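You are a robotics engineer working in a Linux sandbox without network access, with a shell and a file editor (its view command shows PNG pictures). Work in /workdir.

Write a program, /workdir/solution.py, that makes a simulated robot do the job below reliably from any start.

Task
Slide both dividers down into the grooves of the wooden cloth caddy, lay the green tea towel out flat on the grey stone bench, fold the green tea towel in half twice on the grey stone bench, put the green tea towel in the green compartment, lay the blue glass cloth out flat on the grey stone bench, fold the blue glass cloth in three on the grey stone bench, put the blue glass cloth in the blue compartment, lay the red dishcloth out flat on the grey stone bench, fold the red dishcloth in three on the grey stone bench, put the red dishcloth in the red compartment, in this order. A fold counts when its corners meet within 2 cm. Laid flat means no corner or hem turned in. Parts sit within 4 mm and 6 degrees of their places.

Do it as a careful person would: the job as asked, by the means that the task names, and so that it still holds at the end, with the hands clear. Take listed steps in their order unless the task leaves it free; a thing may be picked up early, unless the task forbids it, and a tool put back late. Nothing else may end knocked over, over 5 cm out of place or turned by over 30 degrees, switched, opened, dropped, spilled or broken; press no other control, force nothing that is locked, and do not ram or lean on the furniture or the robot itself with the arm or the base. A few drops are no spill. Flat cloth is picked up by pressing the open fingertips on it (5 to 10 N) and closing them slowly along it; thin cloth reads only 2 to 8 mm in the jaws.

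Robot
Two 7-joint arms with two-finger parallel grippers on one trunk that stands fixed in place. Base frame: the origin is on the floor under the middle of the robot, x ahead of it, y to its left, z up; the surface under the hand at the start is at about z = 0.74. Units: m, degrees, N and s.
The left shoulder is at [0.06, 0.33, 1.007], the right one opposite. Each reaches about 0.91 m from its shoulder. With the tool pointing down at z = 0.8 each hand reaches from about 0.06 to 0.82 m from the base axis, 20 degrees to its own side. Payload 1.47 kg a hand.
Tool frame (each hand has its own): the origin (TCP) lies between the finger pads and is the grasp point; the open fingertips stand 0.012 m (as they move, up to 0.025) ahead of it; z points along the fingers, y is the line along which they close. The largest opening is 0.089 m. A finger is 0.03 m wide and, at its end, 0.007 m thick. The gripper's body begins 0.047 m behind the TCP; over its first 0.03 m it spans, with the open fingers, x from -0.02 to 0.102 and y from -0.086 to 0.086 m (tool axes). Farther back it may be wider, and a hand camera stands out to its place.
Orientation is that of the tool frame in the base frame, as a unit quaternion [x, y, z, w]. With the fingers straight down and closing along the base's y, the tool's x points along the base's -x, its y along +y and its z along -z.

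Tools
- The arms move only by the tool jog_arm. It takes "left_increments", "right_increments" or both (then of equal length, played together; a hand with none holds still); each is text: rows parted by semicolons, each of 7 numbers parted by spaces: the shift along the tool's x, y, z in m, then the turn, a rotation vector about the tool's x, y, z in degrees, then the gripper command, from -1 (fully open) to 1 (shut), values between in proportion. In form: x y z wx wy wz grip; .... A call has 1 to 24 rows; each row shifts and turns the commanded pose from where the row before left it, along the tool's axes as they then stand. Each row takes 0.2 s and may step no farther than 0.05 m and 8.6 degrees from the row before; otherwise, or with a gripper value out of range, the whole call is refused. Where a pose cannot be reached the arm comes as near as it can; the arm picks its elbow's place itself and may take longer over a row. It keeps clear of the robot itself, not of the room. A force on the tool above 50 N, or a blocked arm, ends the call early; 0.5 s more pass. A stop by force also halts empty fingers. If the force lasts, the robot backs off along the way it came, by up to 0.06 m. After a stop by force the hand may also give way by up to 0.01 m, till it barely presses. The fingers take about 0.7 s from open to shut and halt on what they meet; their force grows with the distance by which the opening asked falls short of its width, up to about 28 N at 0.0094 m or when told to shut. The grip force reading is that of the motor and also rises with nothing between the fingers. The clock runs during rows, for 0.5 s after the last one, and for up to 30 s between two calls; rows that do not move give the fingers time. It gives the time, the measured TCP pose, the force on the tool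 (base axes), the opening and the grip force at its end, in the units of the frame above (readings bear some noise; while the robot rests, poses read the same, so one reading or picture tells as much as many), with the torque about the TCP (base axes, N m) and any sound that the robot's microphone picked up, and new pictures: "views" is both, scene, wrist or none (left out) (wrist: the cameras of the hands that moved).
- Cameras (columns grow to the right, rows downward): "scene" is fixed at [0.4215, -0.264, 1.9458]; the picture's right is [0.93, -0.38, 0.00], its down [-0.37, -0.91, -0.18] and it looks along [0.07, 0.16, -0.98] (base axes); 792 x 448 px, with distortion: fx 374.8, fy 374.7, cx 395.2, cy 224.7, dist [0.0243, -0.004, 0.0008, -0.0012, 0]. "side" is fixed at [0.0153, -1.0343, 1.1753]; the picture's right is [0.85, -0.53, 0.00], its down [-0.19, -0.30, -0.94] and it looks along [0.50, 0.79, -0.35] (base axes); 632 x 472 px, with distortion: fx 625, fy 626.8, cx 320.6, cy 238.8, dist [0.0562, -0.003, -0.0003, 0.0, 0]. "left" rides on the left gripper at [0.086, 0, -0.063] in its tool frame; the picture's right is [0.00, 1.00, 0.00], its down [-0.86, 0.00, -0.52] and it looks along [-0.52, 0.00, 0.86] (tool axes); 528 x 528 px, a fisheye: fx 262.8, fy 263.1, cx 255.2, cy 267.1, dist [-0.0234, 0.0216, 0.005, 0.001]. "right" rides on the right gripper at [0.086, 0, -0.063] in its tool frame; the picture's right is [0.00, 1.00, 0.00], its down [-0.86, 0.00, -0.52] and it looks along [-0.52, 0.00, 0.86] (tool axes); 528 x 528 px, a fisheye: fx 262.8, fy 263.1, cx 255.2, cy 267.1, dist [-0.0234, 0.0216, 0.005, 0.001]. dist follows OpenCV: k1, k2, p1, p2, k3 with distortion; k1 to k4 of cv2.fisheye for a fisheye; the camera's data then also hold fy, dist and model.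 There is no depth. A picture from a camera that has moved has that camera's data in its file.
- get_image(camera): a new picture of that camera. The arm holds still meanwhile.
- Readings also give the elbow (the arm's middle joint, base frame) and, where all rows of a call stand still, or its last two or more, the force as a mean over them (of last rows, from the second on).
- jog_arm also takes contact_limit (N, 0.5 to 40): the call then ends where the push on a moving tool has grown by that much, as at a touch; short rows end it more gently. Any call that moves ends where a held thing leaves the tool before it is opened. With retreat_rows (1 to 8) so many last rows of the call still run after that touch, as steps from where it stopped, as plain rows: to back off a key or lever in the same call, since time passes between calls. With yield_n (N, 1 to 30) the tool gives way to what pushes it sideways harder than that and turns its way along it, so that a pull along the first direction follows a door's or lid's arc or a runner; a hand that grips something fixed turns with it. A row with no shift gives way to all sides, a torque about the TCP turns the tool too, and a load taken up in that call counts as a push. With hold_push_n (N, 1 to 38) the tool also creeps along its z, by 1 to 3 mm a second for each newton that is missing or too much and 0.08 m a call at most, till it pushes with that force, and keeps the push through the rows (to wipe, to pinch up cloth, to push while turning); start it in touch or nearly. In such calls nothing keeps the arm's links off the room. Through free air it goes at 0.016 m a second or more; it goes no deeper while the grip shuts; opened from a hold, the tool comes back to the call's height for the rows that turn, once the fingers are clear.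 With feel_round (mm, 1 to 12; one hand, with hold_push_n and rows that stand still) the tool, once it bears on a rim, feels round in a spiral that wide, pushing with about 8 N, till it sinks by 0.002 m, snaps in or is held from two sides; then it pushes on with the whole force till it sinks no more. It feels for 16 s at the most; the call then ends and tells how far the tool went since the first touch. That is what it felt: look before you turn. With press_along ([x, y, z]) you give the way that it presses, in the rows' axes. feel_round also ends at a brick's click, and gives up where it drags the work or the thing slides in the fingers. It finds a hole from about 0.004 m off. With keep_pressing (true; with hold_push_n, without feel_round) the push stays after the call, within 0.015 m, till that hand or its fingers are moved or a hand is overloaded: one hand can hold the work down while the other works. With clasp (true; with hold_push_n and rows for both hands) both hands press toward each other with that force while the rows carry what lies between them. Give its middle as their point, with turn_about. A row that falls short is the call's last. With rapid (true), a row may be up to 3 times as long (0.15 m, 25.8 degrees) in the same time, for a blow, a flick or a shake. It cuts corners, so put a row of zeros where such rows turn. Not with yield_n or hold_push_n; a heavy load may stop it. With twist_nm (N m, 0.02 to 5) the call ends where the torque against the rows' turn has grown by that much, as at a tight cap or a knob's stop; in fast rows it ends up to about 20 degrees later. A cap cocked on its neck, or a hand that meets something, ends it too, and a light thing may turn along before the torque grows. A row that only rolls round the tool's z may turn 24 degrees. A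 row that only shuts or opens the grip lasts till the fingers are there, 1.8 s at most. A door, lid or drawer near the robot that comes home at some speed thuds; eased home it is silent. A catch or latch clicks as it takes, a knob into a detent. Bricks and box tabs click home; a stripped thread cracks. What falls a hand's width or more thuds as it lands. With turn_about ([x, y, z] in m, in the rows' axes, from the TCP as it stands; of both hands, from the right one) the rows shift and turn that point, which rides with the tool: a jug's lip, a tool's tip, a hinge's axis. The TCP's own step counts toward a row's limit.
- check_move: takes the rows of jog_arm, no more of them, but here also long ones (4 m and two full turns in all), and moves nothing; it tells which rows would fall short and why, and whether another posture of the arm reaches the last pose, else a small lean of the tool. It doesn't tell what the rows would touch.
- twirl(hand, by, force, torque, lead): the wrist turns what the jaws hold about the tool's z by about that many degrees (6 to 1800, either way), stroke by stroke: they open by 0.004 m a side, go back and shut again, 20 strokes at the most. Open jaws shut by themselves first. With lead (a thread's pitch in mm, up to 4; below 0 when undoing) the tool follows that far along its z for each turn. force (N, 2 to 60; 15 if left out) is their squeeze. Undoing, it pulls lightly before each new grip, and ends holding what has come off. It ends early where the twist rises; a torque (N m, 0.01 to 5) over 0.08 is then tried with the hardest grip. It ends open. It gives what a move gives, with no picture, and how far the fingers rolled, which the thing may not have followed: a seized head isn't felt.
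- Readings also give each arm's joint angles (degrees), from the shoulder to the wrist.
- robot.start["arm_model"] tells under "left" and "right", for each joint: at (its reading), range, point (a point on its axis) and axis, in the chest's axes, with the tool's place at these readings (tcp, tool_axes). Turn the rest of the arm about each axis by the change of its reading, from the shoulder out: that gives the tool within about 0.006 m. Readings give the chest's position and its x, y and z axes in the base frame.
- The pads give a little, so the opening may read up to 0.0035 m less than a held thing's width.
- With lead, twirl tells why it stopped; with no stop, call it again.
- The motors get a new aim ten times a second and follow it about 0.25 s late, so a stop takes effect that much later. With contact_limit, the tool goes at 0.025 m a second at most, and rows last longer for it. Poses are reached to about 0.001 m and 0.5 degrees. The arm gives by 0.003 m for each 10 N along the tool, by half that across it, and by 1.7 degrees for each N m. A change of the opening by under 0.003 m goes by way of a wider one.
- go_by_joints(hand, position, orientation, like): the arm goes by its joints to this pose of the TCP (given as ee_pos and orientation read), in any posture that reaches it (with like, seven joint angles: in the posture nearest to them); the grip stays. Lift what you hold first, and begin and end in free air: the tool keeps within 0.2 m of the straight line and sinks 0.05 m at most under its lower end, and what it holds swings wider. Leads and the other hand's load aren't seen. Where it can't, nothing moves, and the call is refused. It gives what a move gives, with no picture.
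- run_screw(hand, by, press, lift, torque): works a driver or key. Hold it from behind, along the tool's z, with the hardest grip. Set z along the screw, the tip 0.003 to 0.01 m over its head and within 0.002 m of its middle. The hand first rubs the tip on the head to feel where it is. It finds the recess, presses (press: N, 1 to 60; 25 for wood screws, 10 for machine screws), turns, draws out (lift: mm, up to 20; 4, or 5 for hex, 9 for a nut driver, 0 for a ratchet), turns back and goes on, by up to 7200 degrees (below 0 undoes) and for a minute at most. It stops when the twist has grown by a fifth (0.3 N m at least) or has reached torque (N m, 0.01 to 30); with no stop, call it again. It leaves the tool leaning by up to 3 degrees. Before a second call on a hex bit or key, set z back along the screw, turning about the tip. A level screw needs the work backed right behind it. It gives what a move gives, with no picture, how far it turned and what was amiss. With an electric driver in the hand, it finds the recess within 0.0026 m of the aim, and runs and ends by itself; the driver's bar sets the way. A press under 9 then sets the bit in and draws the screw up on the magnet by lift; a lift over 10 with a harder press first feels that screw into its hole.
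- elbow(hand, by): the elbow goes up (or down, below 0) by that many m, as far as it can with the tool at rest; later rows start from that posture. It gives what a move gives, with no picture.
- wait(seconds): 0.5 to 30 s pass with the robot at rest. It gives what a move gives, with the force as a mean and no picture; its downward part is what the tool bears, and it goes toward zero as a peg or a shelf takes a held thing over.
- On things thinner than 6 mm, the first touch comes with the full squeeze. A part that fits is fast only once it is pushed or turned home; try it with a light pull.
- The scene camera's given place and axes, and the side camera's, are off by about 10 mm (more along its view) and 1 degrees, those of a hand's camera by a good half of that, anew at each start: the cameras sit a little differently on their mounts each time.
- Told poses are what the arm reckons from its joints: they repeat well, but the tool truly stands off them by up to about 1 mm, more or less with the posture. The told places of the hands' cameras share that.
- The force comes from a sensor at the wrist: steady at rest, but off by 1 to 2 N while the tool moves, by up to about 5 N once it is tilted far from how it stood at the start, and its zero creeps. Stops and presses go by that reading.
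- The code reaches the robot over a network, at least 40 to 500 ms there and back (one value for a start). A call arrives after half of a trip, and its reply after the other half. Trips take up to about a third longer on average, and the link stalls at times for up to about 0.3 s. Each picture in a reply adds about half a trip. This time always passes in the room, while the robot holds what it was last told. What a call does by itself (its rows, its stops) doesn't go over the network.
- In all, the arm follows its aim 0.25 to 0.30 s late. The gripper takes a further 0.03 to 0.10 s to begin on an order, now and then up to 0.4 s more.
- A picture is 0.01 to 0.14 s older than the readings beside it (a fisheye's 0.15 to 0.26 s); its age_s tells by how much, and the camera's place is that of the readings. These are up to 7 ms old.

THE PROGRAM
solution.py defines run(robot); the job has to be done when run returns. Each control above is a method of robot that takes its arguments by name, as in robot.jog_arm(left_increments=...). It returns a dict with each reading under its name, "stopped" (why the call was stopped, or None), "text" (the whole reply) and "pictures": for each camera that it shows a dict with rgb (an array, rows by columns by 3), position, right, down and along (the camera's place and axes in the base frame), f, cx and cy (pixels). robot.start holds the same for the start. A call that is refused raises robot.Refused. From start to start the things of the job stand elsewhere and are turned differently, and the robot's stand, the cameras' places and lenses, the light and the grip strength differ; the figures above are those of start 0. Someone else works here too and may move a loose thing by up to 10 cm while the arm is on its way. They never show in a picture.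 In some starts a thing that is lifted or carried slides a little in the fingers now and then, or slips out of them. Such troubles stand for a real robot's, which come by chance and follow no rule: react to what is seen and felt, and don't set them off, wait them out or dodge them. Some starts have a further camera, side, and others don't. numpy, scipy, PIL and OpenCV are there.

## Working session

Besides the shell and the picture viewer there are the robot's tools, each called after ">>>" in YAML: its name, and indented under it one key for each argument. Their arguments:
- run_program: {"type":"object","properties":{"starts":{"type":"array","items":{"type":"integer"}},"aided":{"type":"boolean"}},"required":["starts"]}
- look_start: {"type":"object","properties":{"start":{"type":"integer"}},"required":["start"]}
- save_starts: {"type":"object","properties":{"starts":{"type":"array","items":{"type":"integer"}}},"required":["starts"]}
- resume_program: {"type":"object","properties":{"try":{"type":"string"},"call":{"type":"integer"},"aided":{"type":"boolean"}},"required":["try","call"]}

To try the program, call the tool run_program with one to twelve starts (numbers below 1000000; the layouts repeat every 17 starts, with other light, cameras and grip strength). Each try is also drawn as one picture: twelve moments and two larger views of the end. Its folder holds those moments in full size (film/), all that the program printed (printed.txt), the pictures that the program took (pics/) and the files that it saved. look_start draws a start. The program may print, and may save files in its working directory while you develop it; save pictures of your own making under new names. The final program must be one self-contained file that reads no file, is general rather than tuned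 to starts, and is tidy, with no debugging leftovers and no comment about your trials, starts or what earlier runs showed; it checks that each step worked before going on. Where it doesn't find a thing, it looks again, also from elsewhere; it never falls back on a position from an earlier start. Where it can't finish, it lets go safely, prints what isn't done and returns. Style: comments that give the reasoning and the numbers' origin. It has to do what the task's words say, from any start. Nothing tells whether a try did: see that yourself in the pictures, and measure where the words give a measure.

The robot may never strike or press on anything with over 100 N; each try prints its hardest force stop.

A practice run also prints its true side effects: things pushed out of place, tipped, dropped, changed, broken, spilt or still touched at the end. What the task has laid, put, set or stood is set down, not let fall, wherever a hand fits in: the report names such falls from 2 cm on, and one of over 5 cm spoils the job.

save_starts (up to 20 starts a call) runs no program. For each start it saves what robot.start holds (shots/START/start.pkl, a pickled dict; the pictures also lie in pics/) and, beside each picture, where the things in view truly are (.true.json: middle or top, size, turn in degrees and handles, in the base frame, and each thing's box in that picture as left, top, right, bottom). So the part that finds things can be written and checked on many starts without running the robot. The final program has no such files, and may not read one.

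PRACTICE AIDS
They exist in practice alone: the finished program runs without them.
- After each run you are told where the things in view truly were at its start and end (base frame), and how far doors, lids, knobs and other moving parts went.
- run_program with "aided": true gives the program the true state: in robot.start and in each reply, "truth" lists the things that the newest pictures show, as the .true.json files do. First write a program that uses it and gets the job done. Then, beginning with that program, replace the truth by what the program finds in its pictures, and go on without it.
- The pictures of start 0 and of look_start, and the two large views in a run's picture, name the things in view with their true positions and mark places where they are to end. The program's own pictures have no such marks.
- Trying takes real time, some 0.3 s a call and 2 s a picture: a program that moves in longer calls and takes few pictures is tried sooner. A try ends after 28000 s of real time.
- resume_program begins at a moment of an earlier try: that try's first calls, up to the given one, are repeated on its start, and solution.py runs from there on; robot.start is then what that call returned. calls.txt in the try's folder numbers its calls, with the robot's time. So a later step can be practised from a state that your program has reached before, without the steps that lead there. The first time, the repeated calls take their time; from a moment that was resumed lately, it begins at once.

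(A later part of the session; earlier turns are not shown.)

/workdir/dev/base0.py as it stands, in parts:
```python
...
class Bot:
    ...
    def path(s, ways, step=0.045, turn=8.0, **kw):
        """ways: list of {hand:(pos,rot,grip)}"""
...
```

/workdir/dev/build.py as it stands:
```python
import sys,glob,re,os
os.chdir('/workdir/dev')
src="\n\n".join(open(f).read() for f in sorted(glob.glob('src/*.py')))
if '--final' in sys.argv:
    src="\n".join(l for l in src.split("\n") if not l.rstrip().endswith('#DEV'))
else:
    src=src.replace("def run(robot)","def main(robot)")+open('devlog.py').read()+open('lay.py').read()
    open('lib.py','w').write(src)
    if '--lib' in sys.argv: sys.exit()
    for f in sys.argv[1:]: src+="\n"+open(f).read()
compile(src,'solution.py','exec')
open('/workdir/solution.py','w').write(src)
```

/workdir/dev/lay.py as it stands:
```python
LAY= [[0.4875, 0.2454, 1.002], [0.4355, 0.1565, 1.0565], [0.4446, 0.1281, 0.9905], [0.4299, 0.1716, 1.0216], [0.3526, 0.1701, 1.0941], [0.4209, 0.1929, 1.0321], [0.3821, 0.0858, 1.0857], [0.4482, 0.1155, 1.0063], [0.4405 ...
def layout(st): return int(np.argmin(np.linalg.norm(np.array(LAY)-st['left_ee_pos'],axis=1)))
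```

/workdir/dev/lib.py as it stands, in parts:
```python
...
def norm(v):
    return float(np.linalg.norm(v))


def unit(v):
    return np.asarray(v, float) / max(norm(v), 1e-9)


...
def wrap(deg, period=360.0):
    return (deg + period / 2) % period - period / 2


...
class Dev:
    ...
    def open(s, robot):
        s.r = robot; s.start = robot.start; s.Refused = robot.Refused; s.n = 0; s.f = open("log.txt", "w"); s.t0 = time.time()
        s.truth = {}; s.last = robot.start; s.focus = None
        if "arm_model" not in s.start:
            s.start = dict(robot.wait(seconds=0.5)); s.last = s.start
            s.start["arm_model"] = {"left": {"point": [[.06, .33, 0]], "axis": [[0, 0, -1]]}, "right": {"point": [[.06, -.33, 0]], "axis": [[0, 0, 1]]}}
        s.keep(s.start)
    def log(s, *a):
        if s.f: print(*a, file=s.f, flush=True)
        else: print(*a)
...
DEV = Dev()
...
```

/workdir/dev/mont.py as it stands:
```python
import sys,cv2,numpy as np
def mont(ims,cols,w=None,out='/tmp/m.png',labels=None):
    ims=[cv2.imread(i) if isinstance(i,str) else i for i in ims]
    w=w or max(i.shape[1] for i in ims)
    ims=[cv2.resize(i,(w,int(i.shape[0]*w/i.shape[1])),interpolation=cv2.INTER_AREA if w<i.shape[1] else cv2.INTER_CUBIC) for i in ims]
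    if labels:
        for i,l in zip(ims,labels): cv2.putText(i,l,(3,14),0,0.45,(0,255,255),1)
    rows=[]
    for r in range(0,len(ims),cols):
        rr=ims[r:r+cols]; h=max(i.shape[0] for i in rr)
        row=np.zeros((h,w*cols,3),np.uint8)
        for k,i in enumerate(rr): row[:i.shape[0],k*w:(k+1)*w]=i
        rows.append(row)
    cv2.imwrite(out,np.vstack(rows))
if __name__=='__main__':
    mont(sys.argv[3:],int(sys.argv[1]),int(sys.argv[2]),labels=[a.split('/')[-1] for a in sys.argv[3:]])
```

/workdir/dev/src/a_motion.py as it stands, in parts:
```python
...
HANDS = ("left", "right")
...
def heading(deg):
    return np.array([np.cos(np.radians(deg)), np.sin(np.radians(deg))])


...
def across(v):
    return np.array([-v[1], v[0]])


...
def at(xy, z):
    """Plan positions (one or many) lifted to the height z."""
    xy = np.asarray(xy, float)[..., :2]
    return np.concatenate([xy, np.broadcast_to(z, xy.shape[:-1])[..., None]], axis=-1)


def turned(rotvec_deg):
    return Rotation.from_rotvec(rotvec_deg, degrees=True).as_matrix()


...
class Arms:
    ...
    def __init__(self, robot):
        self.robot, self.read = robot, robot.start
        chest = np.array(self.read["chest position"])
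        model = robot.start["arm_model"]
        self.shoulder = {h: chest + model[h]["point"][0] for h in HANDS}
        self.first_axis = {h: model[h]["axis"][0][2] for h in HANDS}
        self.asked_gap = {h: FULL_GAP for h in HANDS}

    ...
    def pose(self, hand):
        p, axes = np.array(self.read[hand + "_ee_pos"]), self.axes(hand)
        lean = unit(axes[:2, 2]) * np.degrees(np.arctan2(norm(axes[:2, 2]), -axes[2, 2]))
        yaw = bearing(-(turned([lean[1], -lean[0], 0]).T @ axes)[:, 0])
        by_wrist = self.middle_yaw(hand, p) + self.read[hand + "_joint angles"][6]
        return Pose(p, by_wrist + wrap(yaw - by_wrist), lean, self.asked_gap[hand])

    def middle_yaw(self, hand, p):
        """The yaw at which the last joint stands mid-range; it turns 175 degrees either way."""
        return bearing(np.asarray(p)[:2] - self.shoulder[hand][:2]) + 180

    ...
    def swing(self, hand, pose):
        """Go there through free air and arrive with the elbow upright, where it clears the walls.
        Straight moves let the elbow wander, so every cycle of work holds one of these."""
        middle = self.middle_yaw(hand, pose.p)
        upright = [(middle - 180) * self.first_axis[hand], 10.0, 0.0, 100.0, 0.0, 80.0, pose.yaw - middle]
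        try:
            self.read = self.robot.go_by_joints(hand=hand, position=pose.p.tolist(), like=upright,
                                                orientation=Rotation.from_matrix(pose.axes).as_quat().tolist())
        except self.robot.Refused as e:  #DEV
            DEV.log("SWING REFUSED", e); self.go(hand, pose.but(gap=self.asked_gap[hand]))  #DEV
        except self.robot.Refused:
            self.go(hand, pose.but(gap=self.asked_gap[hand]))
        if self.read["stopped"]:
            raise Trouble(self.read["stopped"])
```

>>> run_program:
  starts: [0,6,15]
  aided: true

```text
start 0: the program ran to its end; ended at 37 s after 21 calls; force stops 0; side effects: none; picture: runs/005_start0/film.png
truly, at the start (base frame, m): wooden cloth caddy middle [0.546, -0.203, 0.765], turned -163.0 degrees; caddy divider middle [0.486, -0.534, 0.766], turned -7.0 degrees; caddy divider middle [0.48, -0.578, 0.766], turned -7.0 degrees; green tea towel middle [0.763, 0.301, 0.764], its own corners [[0.704, 0.357, 0.743], [0.692, 0.221, 0.741], [0.823, 0.194, 0.78], [0.837, 0.417, 0.741]], 24% lying open; grey stone bench top [0.562, -0.4, 0.74], turned -90.0 degrees; green compartment top [0.58, -0.317, 0.745], turned -163.0 degrees; blue glass cloth middle [0.341, 0.208, 0.757], its own corners [[0.416, 0.229, 0.741], [0.42, 0.175, 0.761], [0.259, 0.141, 0.732], [0.378, 0.173, 0.763]], 28% lying open; blue compartment top [0.538, -0.175, 0.745], turned -163.0 degrees; red dishcloth middle [0.529, 0.288, 0.757], its own corners [[0.539, 0.296, 0.741], [0.503, 0.258, 0.741], [0.513, 0.356, 0.755], [0.588, 0.328, 0.741]], 21% lying open; red compartment top [0.504, -0.061, 0.745], turned -163.0 degrees
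truly, at the end (base frame, m): wooden cloth caddy middle [0.546, -0.203, 0.765], turned -163.0 degrees; caddy divider middle [0.486, -0.534, 0.766], turned -7.0 degrees; caddy divider middle [0.48, -0.578, 0.766], turned -7.0 degrees; green tea towel middle [0.763, 0.301, 0.764], its own corners [[0.704, 0.357, 0.743], [0.692, 0.221, 0.741], [0.823, 0.194, 0.78], [0.837, 0.417, 0.741]], 24% lying open; grey stone bench top [0.562, -0.4, 0.74], turned -90.0 degrees; green compartment top [0.58, -0.317, 0.745], turned -163.0 degrees; blue glass cloth middle [0.341, 0.208, 0.757], its own corners [[0.416, 0.229, 0.741], [0.42, 0.175, 0.761], [0.259, 0.141, 0.732], [0.378, 0.173, 0.763]], 28% lying open; blue compartment top [0.538, -0.175, 0.745], turned -163.0 degrees; red dishcloth middle [0.529, 0.288, 0.757], its own corners [[0.539, 0.296, 0.741], [0.503, 0.258, 0.741], [0.513, 0.356, 0.755], [0.588, 0.328, 0.741]], 21% lying open; red compartment top [0.504, -0.061, 0.745], turned -163.0 degrees; pink tray middle [0.483, -0.556, 0.749], turned -97.0 degrees

start 6: the program ran to its end; ended at 35 s after 23 calls; force stops 0; side effects: none; picture: runs/005_start6/film.png
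truly, at the start (base frame, m): wooden cloth caddy middle [0.544, -0.365, 0.765], turned -95.0 degrees; caddy divider middle [0.508, -0.602, 0.766], turned -5.0 degrees; caddy divider middle [0.504, -0.646, 0.766], turned -5.0 degrees; green tea towel middle [0.768, 0.199, 0.765], its own corners [[0.683, 0.252, 0.741], [0.722, 0.14, 0.741], [0.815, 0.123, 0.823], [0.811, 0.316, 0.747]], 22% lying open; grey stone bench top [0.562, -0.45, 0.74], turned -90.0 degrees; green compartment top [0.662, -0.375, 0.745], turned -95.0 degrees; blue glass cloth middle [0.326, 0.271, 0.748], its own corners [[0.412, 0.311, 0.753], [0.428, 0.25, 0.761], [0.278, 0.172, 0.741], [0.223, 0.301, 0.682]], 37% lying open; blue compartment top [0.515, -0.363, 0.745], turned -95.0 degrees; red dishcloth middle [0.533, 0.182, 0.757], its own corners [[0.525, 0.192, 0.741], [0.592, 0.088, 0.744], [0.539, 0.206, 0.777], [0.531, 0.306, 0.741]], 35% lying open; red compartment top [0.396, -0.353, 0.745], turned -95.0 degrees; pink tray middle [0.506, -0.624, 0.749], turned -95.0 degrees
truly, at the end (base frame, m): wooden cloth caddy middle [0.544, -0.365, 0.765], turned -95.0 degrees; caddy divider middle [0.508, -0.602, 0.766], turned -5.0 degrees; caddy divider middle [0.504, -0.646, 0.766], turned -5.0 degrees; green tea towel middle [0.768, 0.199, 0.765], its own corners [[0.683, 0.252, 0.741], [0.722, 0.14, 0.741], [0.815, 0.123, 0.823], [0.811, 0.316, 0.747]], 22% lying open; grey stone bench top [0.562, -0.45, 0.74], turned -90.0 degrees; green compartment top [0.662, -0.375, 0.745], turned -95.0 degrees; blue glass cloth middle [0.326, 0.271, 0.748], its own corners [[0.412, 0.311, 0.753], [0.428, 0.25, 0.761], [0.278, 0.172, 0.741], [0.223, 0.301, 0.682]], 37% lying open; blue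 compartment top [0.515, -0.363, 0.745], turned -95.0 degrees; red dishcloth middle [0.533, 0.182, 0.757], its own corners [[0.525, 0.192, 0.741], [0.592, 0.088, 0.744], [0.539, 0.206, 0.777], [0.531, 0.306, 0.741]], 35% lying open; red compartment top [0.396, -0.353, 0.745], turned -95.0 degrees

start 15: the program ran to its end; ended at 40 s after 23 calls; force stops 0; side effects: none; picture: runs/005_start15/film.png
truly, at the start (base frame, m): wooden cloth caddy middle [0.64, -0.311, 0.765], turned -82.0 degrees; caddy divider middle [0.51, -0.553, 0.766], turned 0.0 degrees; caddy divider middle [0.51, -0.597, 0.766], turned 0.0 degrees; green tea towel middle [0.818, 0.333, 0.761], its own corners [[0.72, 0.327, 0.741], [0.796, 0.243, 0.744], [0.845, 0.403, 0.788], [0.794, 0.469, 0.741]], 25% lying open; grey stone bench top [0.612, -0.4, 0.74], turned -90.0 degrees; green compartment top [0.758, -0.294, 0.745], turned -82.0 degrees; blue glass cloth middle [0.383, 0.23, 0.759], its own corners [[0.444, 0.271, 0.741], [0.47, 0.24, 0.753], [0.314, 0.137, 0.742], [0.428, 0.216, 0.769]], 25% lying open; blue compartment top [0.612, -0.316, 0.745], turned -82.0 degrees; red dishcloth middle [0.572, 0.242, 0.754], its own corners [[0.575, 0.26, 0.741], [0.637, 0.157, 0.751], [0.512, 0.173, 0.741], [0.542, 0.369, 0.741]], 40% lying open; red compartment top [0.494, -0.333, 0.745], turned -82.0 degrees
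truly, at the end (base frame, m): wooden cloth caddy middle [0.64, -0.311, 0.765], turned -82.0 degrees; caddy divider middle [0.51, -0.553, 0.766], turned 0.0 degrees; caddy divider middle [0.51, -0.597, 0.766], turned 0.0 degrees; green tea towel middle [0.818, 0.333, 0.761], its own corners [[0.72, 0.327, 0.741], [0.796, 0.243, 0.744], [0.845, 0.403, 0.788], [0.794, 0.469, 0.741]], 25% lying open; grey stone bench top [0.612, -0.4, 0.74], turned -90.0 degrees; green compartment top [0.758, -0.294, 0.745], turned -82.0 degrees; blue glass cloth middle [0.383, 0.23, 0.759], its own corners [[0.444, 0.271, 0.741], [0.47, 0.24, 0.753], [0.314, 0.137, 0.742], [0.428, 0.216, 0.769]], 25% lying open; blue compartment top [0.612, -0.316, 0.745], turned -82.0 degrees; red dishcloth middle [0.572, 0.242, 0.754], its own corners [[0.575, 0.26, 0.741], [0.637, 0.157, 0.751], [0.512, 0.173, 0.741], [0.542, 0.369, 0.741]], 40% lying open; red compartment top [0.494, -0.333, 0.745], turned -82.0 degrees
```

```bash
cd /workdir/runs; grep -h "!\|STOP\|REFUS" 005*/log.txt | cut -c1-200; grep -A1 go_by 005_start6/log.txt | sed 's/{.*}//; s/F \[.*gap/gap/'; cd 005_start15; python3 /workdir/dev/mont.py 3 528 $(ls pics/*right.png | tail -n +3)
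```

```text
      ! right hand out of reach, approached as far as the arm can: row 14 (row 14: joint 7 at its end (1 is at the shoulder); short by 0.001 m and 8.0 degrees)
      ! right hand out of reach, approached as far as the arm can: row 1 (row 1: joint 7 at its end (1 is at the shoulder); short by 0.001 m and 8.0 degrees)
      ! right hand out of reach, approached as far as the arm can: row 2 (row 2: joint 7 at its end (1 is at the shoulder); short by 0.034 m and 1.0 degrees)
      ! right hand out of reach, approached as far as the arm can: row 1 (row 1: joint 7 at its end (1 is at the shoulder); short by 0.021 m and 8.0 degrees)
      ! left hand out of reach, approached as far as the arm can: row 14 (row 14: the arm would meet the other arm; short by 0.004 m and 1.0 degrees)
      ! left hand out of reach, approached as far as the arm can: row 1 (row 1: the arm would meet the other arm; short by 0.044 m and 3.0 degrees)
      ! right hand out of reach, approached as far as the arm can: row 14 (row 14: joint 7 at its end (1 is at the shoulder); short by 0.001 m and 8.0 degrees)
      ! right hand out of reach, approached as far as the arm can: row 1 (row 1: joint 7 at its end (1 is at the shoulder); short by 0.001 m and 8.0 degrees)
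      ! right hand out of reach, approached as far as the arm can: row 2 (row 2: joint 7 at its end (1 is at the shoulder); short by 0.023 m and 1.0 degrees)
      ! right hand out of reach, approached as far as the arm can: row 1 (row 1: joint 7 at its end (1 is at the shoulder); short by 0.022 m and 8.0 degrees)
      ! left hand out of reach, approached as far as the arm can: row 15 (row 15: the arm would meet the other arm; short by 0.02 m and 7.0 degrees)
      ! left hand out of reach, approached as far as the arm can: row 1 (row 1: the arm would meet the other arm; short by 0.043 m and 4.0 degrees)
#1 go_by_joints  real 1/1 sim 2.0
      l [0.4198, 0.2802, 1.0803] gap 0.0888 0.0 elb [-0.    0.34  1.3 ] [  9 -22  -1 120   0  82 -82]
--
#3 go_by_joints  real 3/6 sim 6.5
      r [0.572, -0.3359, 0.9997] gap 0.0888 0.0 elb [ 0.3  -0.36  1.18] [-13  47  32  48 157 -90 -35]
--
#5 go_by_joints  real 3/10 sim 11.1
      r [0.5072, -0.3488, 0.9303] gap 0.0888 0.1 elb [ 0.1  -0.33  1.3 ] [-25  -2  22 126   1  56  21]
--
#7 go_by_joints  real 2/13 sim 14.8
      r [0.5485, -0.4041, 0.9601] gap 0.0888 0.0 elb [ 0.18 -0.59  1.09] [-74  76 110 106 -71 105 -59]
```

View /tmp/m.png

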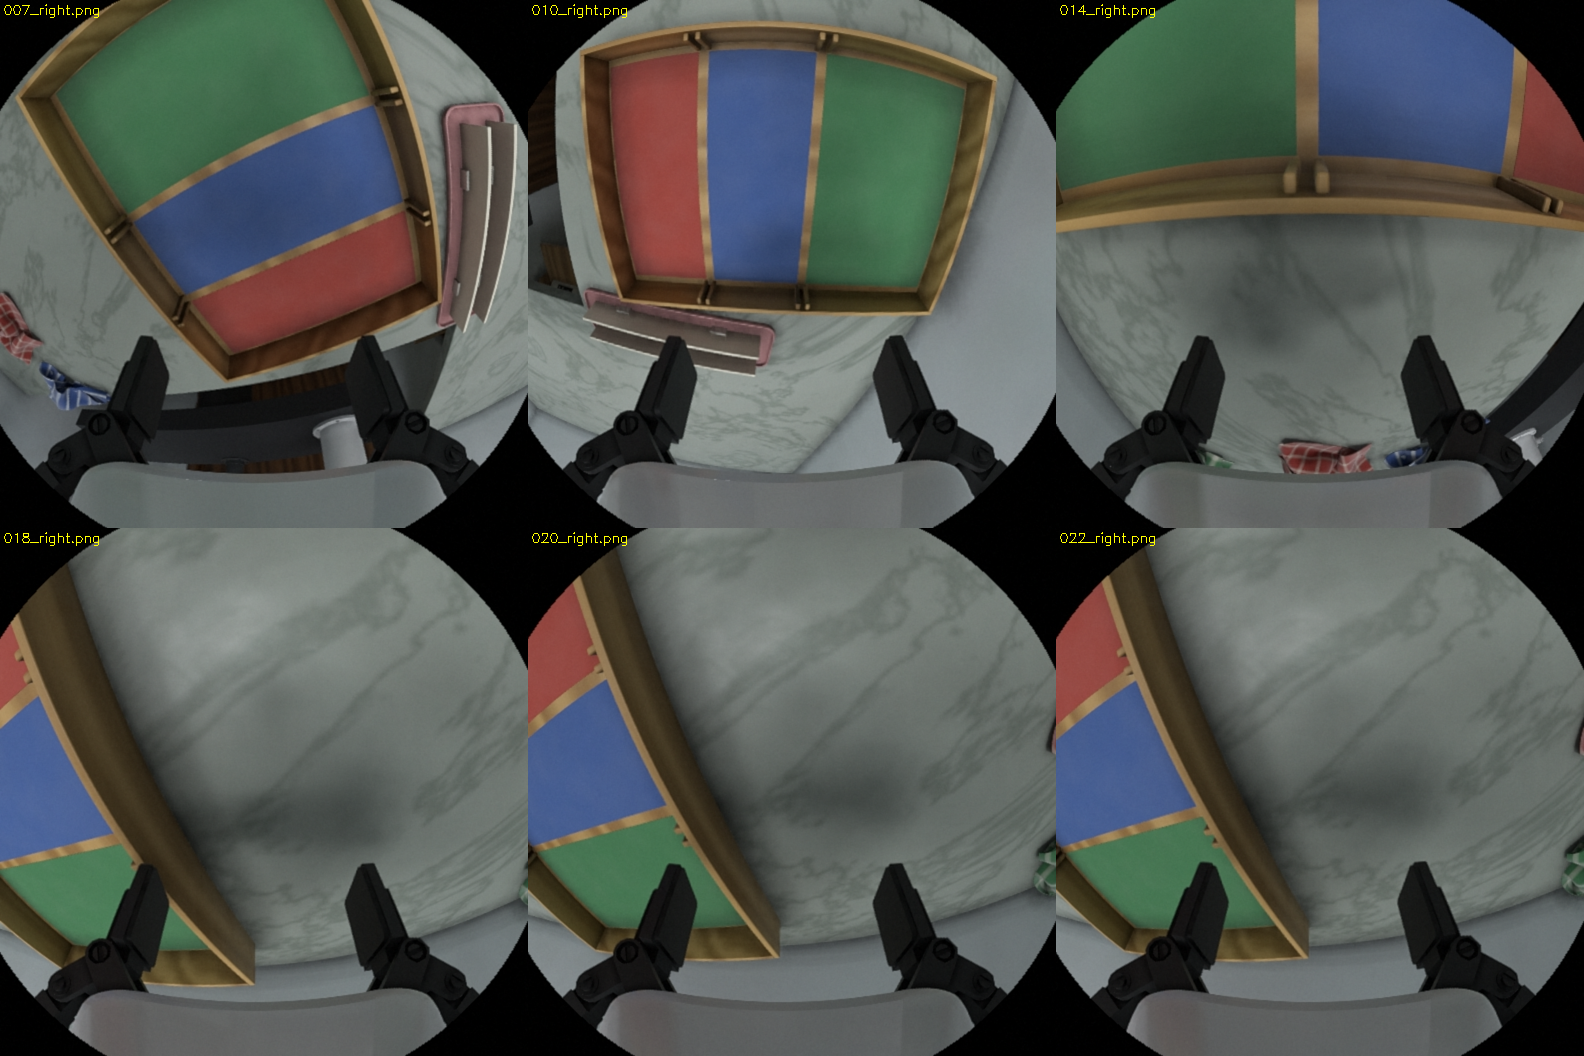

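```bash
cd /workdir/dev && python3 - <<'EOF'
p='src/a_motion.py'; s=open(p).read()
s=s.replace('''        self.first_axis = {h: model[h]["axis"][0][2] for h in HANDS}
''','''        # The arms are mirror images: their first and last joints count in opposite senses.
        self.sense = {h: model[h]["axis"][0][2] for h in HANDS}
''')
s=s.replace('''self.middle_yaw(hand, p) + self.read[hand + "_joint angles"][6]''','''self.middle_yaw(hand, p) - self.sense[hand] * self.read[hand + "_joint angles"][6]''')
s=s.replace('''        middle = self.middle_yaw(hand, pose.p)
        upright = [(middle - 180) * self.first_axis[hand], 10.0, 0.0, 100.0, 0.0, 80.0, pose.yaw - middle]''','''        middle, sense = self.middle_yaw(hand, pose.p), self.sense[hand]
        upright = [sense * (middle - 180), 10.0, 0.0, 100.0, 0.0, 80.0, sense * (middle - pose.yaw)]''')
open(p,'w').write(s)
EOF
cat > src/b_vision.py <<'EOF'
# ---------------------------------------------------------------- pictures

class View:
    """A picture with its camera. mount (shift in m, turn in degrees, in the camera's own axes)
    corrects the told place of the camera."""

    def __init__(self, picture, mount=np.zeros(6)):
        self.picture, self.rgb = picture, picture["rgb"]
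        told = np.array([picture[k] for k in ("right", "down", "along")], float).T
        told = Rotation.from_matrix(told).as_matrix()
        self.position = np.asarray(picture["position"], float) + told @ mount[:3]
        self.axes = told @ turned(mount[3:])
        self.fisheye = picture.get("model") == "fisheye"

    def pixels(self, points):
        """Columns and rows of points in the base frame; far off the picture for what is not in view."""
        pic = self.picture
        q = (np.asarray(points, float) - self.position) @ self.axes
        k = np.r_[pic.get("dist", []), np.zeros(5)]
        off_axis = np.hypot(q[..., 0], q[..., 1]) + 1e-12
        angle = np.arctan2(off_axis, q[..., 2])
        if self.fisheye:
            a2 = angle ** 2
            scale = angle * (1 + a2 * (k[0] + a2 * (k[1] + a2 * (k[2] + a2 * k[3])))) / off_axis
            x, y = q[..., 0] * scale, q[..., 1] * scale
        else:
            depth = np.maximum(q[..., 2], 1e-3)
            u, v = q[..., 0] / depth, q[..., 1] / depth
            r2 = u * u + v * v
            scale = 1 + r2 * (k[0] + r2 * (k[1] + r2 * k[4]))
            x = u * scale + 2 * k[2] * u * v + k[3] * (r2 + 2 * u * u)
            y = v * scale + 2 * k[3] * u * v + k[2] * (r2 + 2 * v * v)
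        out = np.stack([pic["f"] * x + pic["cx"], pic.get("fy", pic["f"]) * y + pic["cy"]], axis=-1)
        out[angle > 1.05] = -1000  # the fisheye's picture circle ends about 61 degrees off its axis
        return out

    def sample(self, points, layer=None):
        """The picture (or a layer of its size) at a two-dimensional array of points."""
        layer = self.rgb if layer is None else layer
        return cv2.remap(layer.astype(np.float32), self.pixels(points).astype(np.float32), None, cv2.INTER_LINEAR)

    def sees(self, points):
        """Which points are in the picture and, for a hand's camera, above the fingers in it."""
        px = self.pixels(points)
        rows, columns = self.rgb.shape[:2]
        last_row = self.picture["cy"] + 0.10 * self.picture["f"] if self.fisheye else rows - 2
        return (px[..., 0] > 1) & (px[..., 0] < columns - 2) & (px[..., 1] > 1) & (px[..., 1] < last_row)


class Grid:
    """A patch of a level plane, for seeing pictures from straight above. Rows go along x."""

    def __init__(self, low, high, z, cell):
        self.low, self.cell = np.array(low, float), cell
        x, y = (np.arange(low[i], high[i], cell) for i in (0, 1))
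        self.xy = np.stack(np.meshgrid(x, y, indexing="ij"), axis=-1)
        self.points = at(self.xy, z)

    def value(self, layer, xy):
        index = (np.asarray(xy) - self.low) / self.cell
        flat = index.reshape(-1, 2).T
        return ndimage.map_coordinates(layer.astype(np.float32), flat, order=1).reshape(index.shape[:-1])

    def disc(self, radius):
        size = 2 * int(round(radius / self.cell)) + 1
        return cv2.getStructuringElement(cv2.MORPH_ELLIPSE, (size, size))


def tint(rgb, colour):
    """How strongly a pixel shows the colour, whatever the brightness: about 0 for stone, walls and
    white, 0.3 to 0.6 for the dyed cloths and the caddy's floors."""
    r, g, b = np.moveaxis(np.asarray(rgb, np.float32), -1, 0)
    if colour == "green":
        return (g - np.maximum(r, b)) / (g + 8)
    if colour == "blue":
        return (b - np.maximum(r, g)) / (b + 8)
    # Wood is reddish too, but its green stands well above its blue.
    return (r - g - 1.5 * np.abs(g - b)) / (r + 8)
EOF
cat > tools.py <<'EOF'
import sys,glob,pickle,json
sys.path.insert(0,'/workdir/dev')
from lib import *
from mont import mont
def loadp(f):
    d=pickle.load(open(f,'rb')); d['pic']['rgb']=cv2.imdecode(d['pic']['rgb'],1)[...,::-1].copy(); return d
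def start(s): return pickle.load(open(f'/workdir/shots/{s}/start.pkl','rb'))
def truth(s):
    T={}
    for f in glob.glob(f'/workdir/shots/{s}/pics/*.true.json'):
        for t in json.load(open(f))['things']:
            L=T.setdefault(t['name'],[]); t.pop('box',None)
            if t not in L: L.append(t)
    return T
def bgr(a): return np.ascontiguousarray(np.clip(a,0,255).astype(np.uint8)[...,::-1])
EOF
python3 build.py --lib; cat > /tmp/t.py <<'EOF'
from tools import *
F=sorted(glob.glob('/workdir/runs/005_start15/p*right.pkl'))
cad=truth(15)['wooden cloth caddy'][0]; c=np.array(cad['centre'][:2]); e=heading(cad['yaw']); n=across(e)
for k in ('green','blue','red'): print(k,(np.array(truth(15)[k+' compartment'][0]['top'][:2])-c)@n)
ims=[]
u,v=np.meshgrid(np.arange(-.18,.18,.0005),np.arange(-.24,.24,.0005),indexing='ij')
for f in F[1:5]:
    V=View(loadp(f)['pic']); im=V.sample(at(c+u[...,None]*e+v[...,None]*n,.745)); ims.append(bgr(im))
    for col in ('green','blue','red'):
        t=tint(im,col); m=t>.2
        r=np.where(m[340:380].mean(0)>.5)[0]; 
        if len(r): j=int(r.mean()); q=np.where(m[:,j-20:j+20].mean(1)>.5)[0]; print(col,v[0,r[[0,-1]]],u[q[[0,-1]],0],np.median(t[m]))
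mont(ims,2,800)
EOF
PYTHONPATH=/workdir/dev python3 /tmp/t.py
```

```text
Traceback (most recent call last):
  File "/tmp/t.py", line 1, in <module>
    from tools import *
  File "/workdir/dev/tools.py", line 3, in <module>
    from lib import *
  File "/workdir/dev/lib.py", line 1, in <module>
    import cv2
ModuleNotFoundError: No module named 'cv2'
```

View /tmp/m.png

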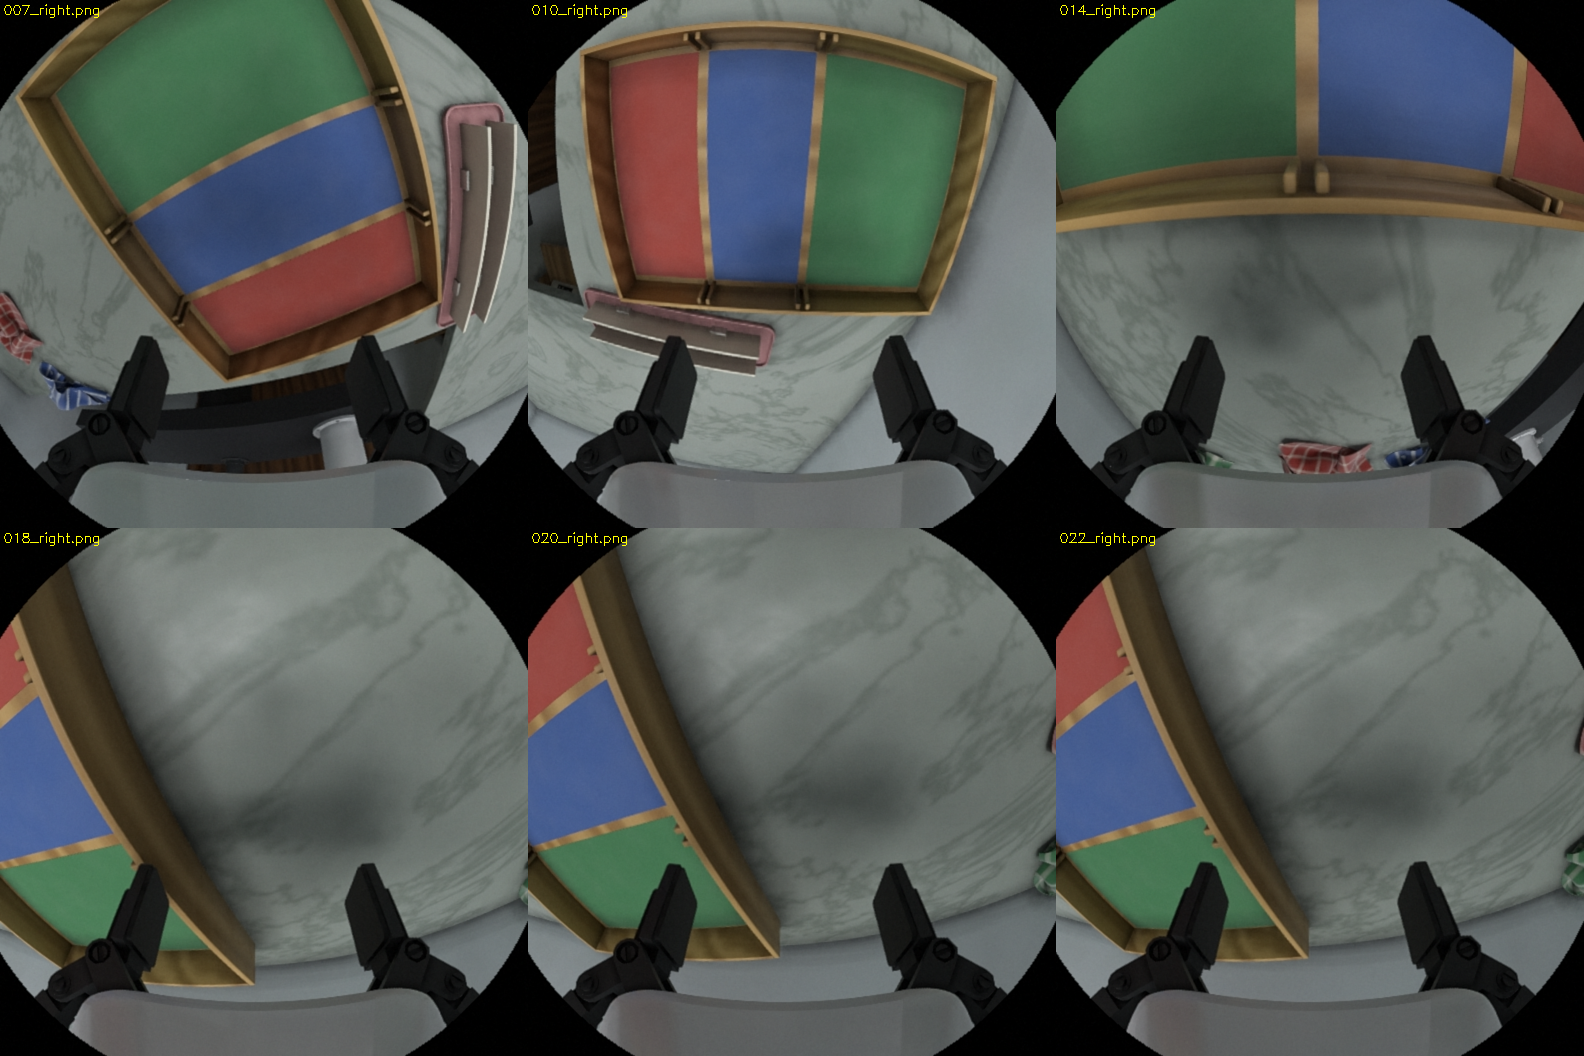

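```bash
cd /workdir/dev && cp /tmp/t.py t.py && python3 t.py
```

```text
green 0.11921757482782641
blue -0.02842337142956432
red -0.14764094625739074
green [0.0435 0.205 ] [-0.1395  0.1295] 0.27047014
blue [-0.075  0.03 ] [-0.139  0.131] 0.33042756
red [-0.194 -0.088] [-0.1385  0.132 ] 0.42068115
green [0.03   0.1935] [-0.139  0.132] 0.27209482
blue [-0.0875  0.0175] [-0.1375  0.1325] 0.33046848
red [-0.205 -0.1  ] [-0.136   0.1335] 0.41916013
green [0.0375 0.1995] [-0.128  0.141] 0.2699639
blue [-0.0805  0.025 ] [-0.1275  0.1425] 0.33096325
red [-0.199 -0.093] [-0.1265  0.1435] 0.4228527
```

```bash
cd /workdir/dev && cat > src/c_caddy.py <<'EOF'
# ---------------------------------------------------------------- the caddy

BENCH_Z = 0.74

# The caddy's make, in its own axes: u runs along the dividers, v from the red end to the green.
CADDY_HALF = np.array([0.152, 0.210])
CADDY_WALL = 0.006
CADDY_FLOOR = BENCH_Z + 0.005
CADDY_RIM = BENCH_Z + 0.050
COMPARTMENTS = {"green": (0.119, 0.170), "blue": (-0.029, 0.112), "red": (-0.148, 0.112)}  # middle, width in v
GROOVES = (0.0305, -0.0885)
LINING_HALF_LENGTH = 0.136  # the coloured floors end short of the walls ...
LINING_INSET = 0.003  # ... and of the dividers


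class Frame:
    """Place and turn of a thing on the bench."""

    def __init__(self, x, y, yaw):
        self.centre, self.yaw = np.array([x, y], float), float(yaw)
        self.u = heading(yaw)
        self.v = across(self.u)

    def to_base(self, uv):
        return self.centre + np.asarray(uv, float) @ np.array([self.u, self.v])

    def to_own(self, xy):
        return (np.asarray(xy, float)[..., :2] - self.centre) @ np.array([self.u, self.v]).T

    def apart(self, other, period=360.0):
        """How far points 0.15 m from the middle differ between the two."""
        return norm(self.centre - other.centre) + 0.15 * abs(np.radians(wrap(self.yaw - other.yaw, period)))


def woodiness(rgb):
    r, g, b = np.moveaxis(np.asarray(rgb, np.float32), -1, 0)
    return np.minimum(g - b, 3 * (r - g) + 0.1 * r) / (r + 8)


def best_match(grid, layers, template, yaws, half):
    """Slide and turn template(uv) over the layers; gives the best frame and its score."""
    count = int(half / grid.cell)
    offsets = np.stack(np.meshgrid(*[np.arange(-count, count + 1) * grid.cell] * 2, indexing="ij"), axis=-1)
    layers = cv2.copyMakeBorder(layers.astype(np.float32), *[count] * 4, cv2.BORDER_CONSTANT)
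    best = (None, -np.inf)
    for yaw in yaws:
        weights = template(Frame(0, 0, yaw).to_own(offsets)).astype(np.float32)
        score = cv2.matchTemplate(layers, weights, cv2.TM_CCORR) / weights[weights > 0].sum()
        peak = np.unravel_index(score.argmax(), score.shape)
        if score[peak] > best[1]:
            best = (Frame(*grid.xy[peak], yaw), float(score[peak]))
    return best


def spot_caddy(view, near=None):
    """The caddy to about 5 mm, by its three floors and its rim; None if it is not in the picture."""
    def template(uv):
        beyond = (np.abs(uv) - CADDY_HALF).max(axis=-1)
        floors = [(np.abs(uv[..., 0]) < LINING_HALF_LENGTH) & (np.abs(uv[..., 1] - middle) < width / 2 - LINING_INSET)
                  for middle, width in COMPARTMENTS.values()]
        rim = 3.0 * (np.abs(beyond + 0.004) < 0.005) - 2.0 * (np.abs(beyond - 0.009) < 0.005)
        return np.stack([np.where(f, 1.0, -0.5 * (beyond < 0.02)) for f in floors] + [rim], axis=-1)

    def search(low, high, cell, yaws):
        grid = Grid(low, high, CADDY_FLOOR, cell)
        floor, rim = view.sample(grid.points), view.sample(at(grid.xy, CADDY_RIM))
        layers = np.stack([tint(floor, c) > 0.14 for c in COMPARTMENTS] + [woodiness(rim) > 0.12], axis=-1)
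        return best_match(grid, layers, template, yaws, 0.28)

    if near is None:
        frame, _ = search((0.1, -0.9), (1.0, 0.9), 0.01, np.arange(0, 360, 5))
    else:
        frame, _ = search(near.centre - 0.42, near.centre + 0.42, 0.01, near.yaw + np.arange(-40, 41, 5))
    frame, score = search(frame.centre - 0.3, frame.centre + 0.3, 0.004, frame.yaw + np.arange(-5, 6, 1))
    DEV.log("spot caddy", frame.centre, frame.yaw, round(score, 2))  #DEV
    return frame if score > 0.22 else None


def lining_edges(view, caddy, reach, colours, walls):
    """Where the edges of the coloured floors show, looked for within reach of where caddy puts them.
    walls: v of the dividers that stand in it. Gives the model's points and normals, and the pixels."""
    steps = np.linspace(-reach, reach, 41)
    eye, found = caddy.to_own(view.position), []
    for colour in colours:
        middle, width = COMPARTMENTS[colour]
        half = np.array([LINING_HALF_LENGTH, width / 2 - LINING_INSET])
        sides = [(np.array([0, middle]) + n * half + across(n) * t, n)
                 for n in np.array([[1.0, 0], [-1, 0], [0, 1], [0, -1]])
                 for t in np.arange(0.015 - abs(across(n) @ half), abs(across(n) @ half) - 0.014, 0.006)]
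        uv, normal = (np.array(a) for a in zip(*sides))
        # The line of sight has to leave by the open top without crossing a wall or a divider.
        at_rim = uv + (eye - uv) * (CADDY_RIM - CADDY_FLOOR) / (view.position[2] - CADDY_FLOOR)
        keep = (np.abs(at_rim) < CADDY_HALF - CADDY_WALL - 0.003).all(axis=1)
        for v in walls:
            keep &= (at_rim[:, 1] - v) * np.sign(uv[:, 1] - v) > 0.007
        keep &= view.sees(at(caddy.to_base(uv), CADDY_FLOOR))
        if not keep.any():
            continue
        uv, normal = uv[keep], normal[keep]
        profile = view.sample(at(caddy.to_base(uv[:, None] + steps[:, None] * normal[:, None]), CADDY_FLOOR))
        inner, outer = profile[:, :6].mean(axis=1), profile[:, -6:].mean(axis=1)
        keep = (tint(inner, colour) > 0.14) & (tint(outer, colour) < 0.1)
        if keep.sum() < 5:
            continue
        # The share of floor colour in each sample, blind to how brightly the wood is lit.
        wood = unit(np.median(outer[keep], axis=0))
        own = inner - np.outer(inner @ wood, wood)
        share = np.einsum("nsc,nc->ns", profile, own) / ((own ** 2).sum(axis=1)[:, None] + 1e-6)
        offset = (np.clip(2 * share - 0.5, 0, 1).mean(axis=1) - 0.5) * (2 * reach * 41 / 40)
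        pixels = view.pixels(at(caddy.to_base(uv + offset[:, None] * normal), CADDY_FLOOR))
        found.append(np.hstack([uv, normal, pixels])[keep])
    found = np.vstack(found) if found else np.zeros((0, 6))
    return found[:, :2], found[:, 2:4], found[:, 4:]


def fit_caddy(pictures, caddy, mount, free, colours=tuple(COMPARTMENTS), walls=()):
    """Fit the floors' edges in pictures of one camera. free names what may change: "caddy", "mount".
    Gives both, or None where the edges do not fit."""
    # The mounts are off by some 5 to 10 mm and 0.5 to 1 degree; a tight prior holds a part fixed.
    spread = np.r_[np.array([0.05, 0.05, 10]) * (1 if "caddy" in free else 1e-5),
                   np.repeat([0.006, 0.6], 3) * (1 if "mount" in free else 1e-4)]
    first = np.r_[caddy.centre, caddy.yaw, mount]

    def misses(z):
        x, out = first + z * spread, []
        for picture, (uv, normal, seen) in zip(pictures, edges):
            view, frame = View(picture, x[3:]), Frame(*x[:3])
            a, b = (view.pixels(at(frame.to_base(p), CADDY_FLOOR)) for p in (uv, uv + 0.002 * normal[:, ::-1]))
            along = (b - a) / (np.linalg.norm(b - a, axis=1, keepdims=True) + 1e-9)
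            out.append((seen - a)[:, 0] * along[:, 1] - (seen - a)[:, 1] * along[:, 0])
        return np.concatenate(out + [0.2 * z])

    z = np.zeros(9)
    for reach in (0.016, 0.009, 0.006, 0.006):
        x = first + z * spread
        edges = [lining_edges(View(p, x[3:]), Frame(*x[:3]), reach, colours, walls) for p in pictures]
        normals = np.abs(np.vstack([e[1] for e in edges]))
        if normals.sum(axis=0).min() < 6:
            return None
        z = least_squares(misses, z, loss="soft_l1", f_scale=0.3, max_nfev=25).x
    x = first + z * spread
    DEV.log("fit caddy", x, "n", normals.sum(axis=0), "median miss", np.median(np.abs(misses(z))).round(3))  #DEV
    return (Frame(*x[:3]), x[3:]) if np.median(np.abs(misses(z))) < 0.6 else None
EOF
python3 build.py --lib; cat > t.py <<'EOF'
from tools import *
import lib
for s in (0,6,15):
    F=sorted(glob.glob(f'/workdir/runs/005_start{s}/p*right.pkl')); P=[loadp(f)['pic'] for f in F[:5]]
    print(truth(s)['wooden cloth caddy'][0]['centre'])
    t=time.time(); c=spot_caddy(View(P[0])); print(time.time()-t)
    for L,I,Z in ((.136,.003,.745),(.135,.003,.745),(.137,.003,.745),(.136,.003,.746),(.136,.0025,.745)):
        lib.LINING_HALF_LENGTH=L; lib.LINING_INSET=I; lib.CADDY_FLOOR=Z
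        fit_caddy(P[:4],c,np.zeros(6),("caddy","mount"))
    lib.LINING_HALF_LENGTH=.136; lib.LINING_INSET=.003; lib.CADDY_FLOOR=.745
    t=time.time();fit_caddy(P[1:4],c,np.zeros(6),("caddy","mount"));print(time.time()-t)
    fit_caddy(P[:5],c,np.zeros(6),("caddy","mount"))
EOF
python3 t.py
```

```text
[0.546, -0.203, 0.765]
spot caddy [ 0.54  -0.206] 197.0 0.95
0.4135599136352539
fit caddy [  0.5458  -0.2041 196.548    0.0054   0.0004  -0.0002  -0.4482  -0.4554  -0.3719] n [242. 830.] median miss 0.67
fit caddy [  0.5458  -0.2043 196.3083   0.0047  -0.0002   0.0005  -0.5277  -0.3818  -0.0991] n [241. 831.] median miss 0.757
fit caddy [  0.5458  -0.204  196.5693   0.0043  -0.0003  -0.0012  -0.5954  -0.3183  -0.2156] n [241. 833.] median miss 0.612
fit caddy [  0.5458  -0.2041 196.5042   0.0052   0.0007  -0.0012  -0.523   -0.4244  -0.289 ] n [242. 835.] median miss 0.692
fit caddy [  0.5459  -0.2041 196.4686   0.0059  -0.      -0.0004  -0.5084  -0.516   -0.2736] n [241. 831.] median miss 0.623
fit caddy [  0.5459  -0.2041 185.5295   0.0155   0.0013   0.0003  -0.5964  -6.3723   8.8794] n [242. 625.] median miss 0.717
0.29171276092529297
fit caddy [  0.5458  -0.2041 196.6813   0.0034   0.0008  -0.0001  -0.3724  -0.1775  -0.1926] n [283. 859.] median miss 0.599
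[0.544, -0.365, 0.765]
spot caddy [ 0.544 -0.364] 266.0 0.94
0.3997225761413574
fit caddy [  0.543   -0.3642 265.5632  -0.0026  -0.0006  -0.0015  -0.0713   0.3067   0.1253] n [314. 860.] median miss 0.435
fit caddy [  0.5432  -0.3642 265.4522  -0.0028  -0.0009  -0.0003  -0.0937   0.3062   0.2397] n [315. 852.] median miss 0.547
fit caddy [  0.543   -0.3642 265.6713  -0.0026  -0.0007  -0.0027  -0.1458   0.3402   0.0306] n [315. 864.] median miss 0.545
fit caddy [  0.543   -0.3642 265.5632  -0.0026  -0.0001  -0.0023  -0.0721   0.307    0.1256] n [314. 860.] median miss 0.435
fit caddy [  0.5432  -0.3643 265.5201  -0.0026  -0.0004  -0.0017  -0.0722   0.2982   0.1575] n [315. 853.] median miss 0.331
fit caddy [  0.543   -0.3642 265.5609  -0.0025  -0.0003  -0.0013  -0.0271   0.2959   0.1213] n [258. 655.] median miss 0.407
0.21499896049499512
fit caddy [  0.5431  -0.3642 265.4521  -0.002   -0.0016  -0.0019  -0.2622   0.1956   0.1762] n [358. 891.] median miss 0.481
[0.64, -0.311, 0.765]
spot caddy [ 0.644 -0.31 ] 279.0 0.92
0.4096677303314209
fit caddy [  0.6406  -0.3111 278.3845  -0.0009  -0.0072  -0.0042  -0.201    0.1206   0.1269] n [309. 761.] median miss 0.373
fit caddy [  0.6407  -0.3111 278.2938  -0.0008  -0.008   -0.0031  -0.2957   0.1002   0.2036] n [309. 758.] median miss 0.48
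fit caddy [  0.6407  -0.3112 278.4929  -0.001   -0.0074  -0.0054  -0.2878   0.1669   0.0269] n [310. 765.] median miss 0.507
fit caddy [  0.6406  -0.3111 278.385   -0.0009  -0.0067  -0.005   -0.2007   0.1211   0.1271] n [309. 761.] median miss 0.379
fit caddy [  0.6407  -0.3111 278.4143  -0.0008  -0.0073  -0.0046  -0.2358   0.1395   0.09  ] n [309. 762.] median miss 0.27
fit caddy [  0.6406  -0.3111 278.7831  -0.0014  -0.0071  -0.0041  -0.1703   0.3378  -0.2006] n [258. 664.] median miss 0.436
0.21908092498779297
fit caddy [  0.6408  -0.311  278.2991  -0.0008  -0.0088  -0.0049  -0.4741   0.0898   0.1828] n [355. 798.] median miss 0.454
```

```bash
cd /workdir/dev && cat > t.py <<'EOF'
from tools import *
import lib
lib.LINING_INSET=.002
for s in (0,6,15):
    F=sorted(glob.glob(f'/workdir/runs/005_start{s}/p*right.pkl')); P=[loadp(f)['pic'] for f in F[:5]]
    c=spot_caddy(View(P[0]))
    c,m=fit_caddy(P,c,np.zeros(6),("caddy","mount"))
    for p in P:
        V=View(p,m); uv,n,seen=lining_edges(V,c,.006,tuple(COMPARTMENTS),())
        a=V.pixels(at(c.to_base(uv),.745)); b=V.pixels(at(c.to_base(uv+n*.001),.745))
        d=((seen-a)*(b-a)).sum(1)/((b-a)**2).sum(1)
        key=np.round((uv*np.abs(n)).sum(1),3)+np.abs(n[:,0])*10
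        print(' '.join(f"{k:.3f}:{np.median(d[key==k]):+.2f}/{np.std(d[key==k]):.1f}" for k in np.unique(key)))
EOF
python3 t.py
```

```text
spot caddy [ 0.54  -0.206] 197.0 0.95
fit caddy [  0.5462  -0.204  196.8634   0.0041   0.0001  -0.0005  -0.4559  -0.1733  -0.3723] n [295. 858.] median miss 0.525
-0.202:-0.44/0.5 -0.094:-2.06/0.3 -0.083:+0.87/0.2 0.025:-0.51/0.2 0.036:+0.48/0.2 0.202:-0.06/0.4 9.864:-0.42/0.0
-0.202:+0.09/0.7 -0.094:+1.75/0.4 -0.083:-1.52/0.2 0.025:+0.90/0.2 0.036:-0.01/0.6 0.202:-1.28/0.3 9.864:-1.75/0.3 10.136:+1.85/0.5
-0.202:+1.59/0.4 -0.094:-0.75/0.2 -0.083:+0.55/0.1 0.025:+0.02/0.2 0.036:+0.58/0.2 0.202:-0.88/0.3 9.864:+0.31/0.2 10.136:+1.40/0.5
-0.094:+0.43/0.2 -0.083:-0.40/0.2 0.025:+0.45/0.2 0.036:+0.07/0.2 9.864:+2.07/0.4 10.136:+0.03/0.7
-0.094:+1.70/0.1 -0.083:-1.75/0.1 0.025:+1.37/0.1 0.036:-0.94/0.1 10.136:-0.11/0.1
spot caddy [ 0.544 -0.364] 266.0 0.93
fit caddy [  0.5432  -0.3641 265.407   -0.0022  -0.0012  -0.0025  -0.2477   0.2253   0.2263] n [377. 885.] median miss 0.247
-0.202:-0.74/0.3 -0.094:-0.09/0.3 -0.083:+0.05/0.1 0.025:+0.31/0.2 0.036:-0.01/0.3 9.864:+0.13/0.2 10.136:+1.15/0.4
-0.202:-0.01/0.7 -0.094:-0.09/0.2 -0.083:+0.04/0.2 0.025:-0.14/0.2 0.036:+0.87/0.3 0.202:-0.48/0.3 9.864:+0.60/0.2 10.136:+0.04/0.2
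-0.094:+0.23/0.2 -0.083:-0.37/0.1 0.025:+0.49/0.1 0.036:+0.42/0.3 9.864:+0.25/0.4 10.136:+0.74/0.3
-0.202:+0.20/0.8 -0.094:+0.03/0.2 -0.083:-0.17/0.2 0.025:-0.01/0.1 0.036:+0.76/0.2 0.202:-0.64/0.4 9.864:+0.14/0.2 10.136:+0.86/0.3
-0.094:+1.00/0.2 -0.083:-0.79/0.1 0.025:+0.21/0.1 0.036:+1.42/0.5 9.864:+0.13/0.1
spot caddy [ 0.644 -0.31 ] 279.0 0.92
fit caddy [  0.6407  -0.3109 278.3329  -0.0012  -0.0082  -0.0056  -0.4095   0.1872   0.1682] n [371. 799.] median miss 0.213
-0.094:-0.04/0.3 -0.083:-0.09/0.1 0.025:+0.47/0.3 9.864:+0.40/0.3 10.136:+0.76/0.3
-0.202:-0.26/0.3 -0.094:-0.03/0.2 -0.083:-0.09/0.2 0.025:+0.31/0.2 0.036:+0.31/0.2 0.202:-0.09/0.2 9.864:+0.54/0.2 10.136:+0.55/0.2
-0.202:+0.73/0.5 -0.094:+0.24/0.2 -0.083:-0.29/0.1 0.025:+0.28/0.2 0.036:+0.63/0.3 0.202:-1.22/0.1 9.864:-0.09/0.2 10.136:+1.36/0.2
-0.202:+0.11/0.4 -0.094:+0.14/0.2 -0.083:-0.11/0.1 0.025:-0.01/0.1 0.036:+0.60/0.1 0.202:-0.11/0.3 9.864:+0.71/0.3 10.136:+0.38/0.2
-0.094:+0.98/0.1 -0.083:-0.80/0.0 0.025:+0.07/0.1 0.036:+1.39/0.4 9.864:+0.09/0.1
```

```bash
cd /workdir/dev && cat > t.py <<'EOF'
from tools import *
D=[]
for s in range(17):
    T=truth(s); cad=T['wooden cloth caddy'][0]; c=np.array(cad['centre'][:2]); n=across(heading(cad['yaw']))
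    D.append([(np.array(T[k+' compartment'][0]['top'][:2])-c)@n for k in ('green','blue','red')])
print(np.mean(D,0))
ims=[]
for s in (0,2,6,9,11,14):
    st=start(s); g=Grid((.1,-.2),(1.0,.75),.74,.003)
    ims.append(bgr(View(st['pictures']['left']).sample(g.points)*1.4))
for s in (0,6,15):
    p=loadp(sorted(glob.glob(f'/workdir/runs/005_start{s}/p*left.pkl'))[0])['pic']; ims.append(bgr(View(p).sample(g.points)*1.4))
ims.append(bgr(View(st['pictures']['scene']).sample(g.points)*1.4))
mont(ims,5,317)
EOF
python3 t.py
```

```text
[ 0.119  -0.0284 -0.1475]
```

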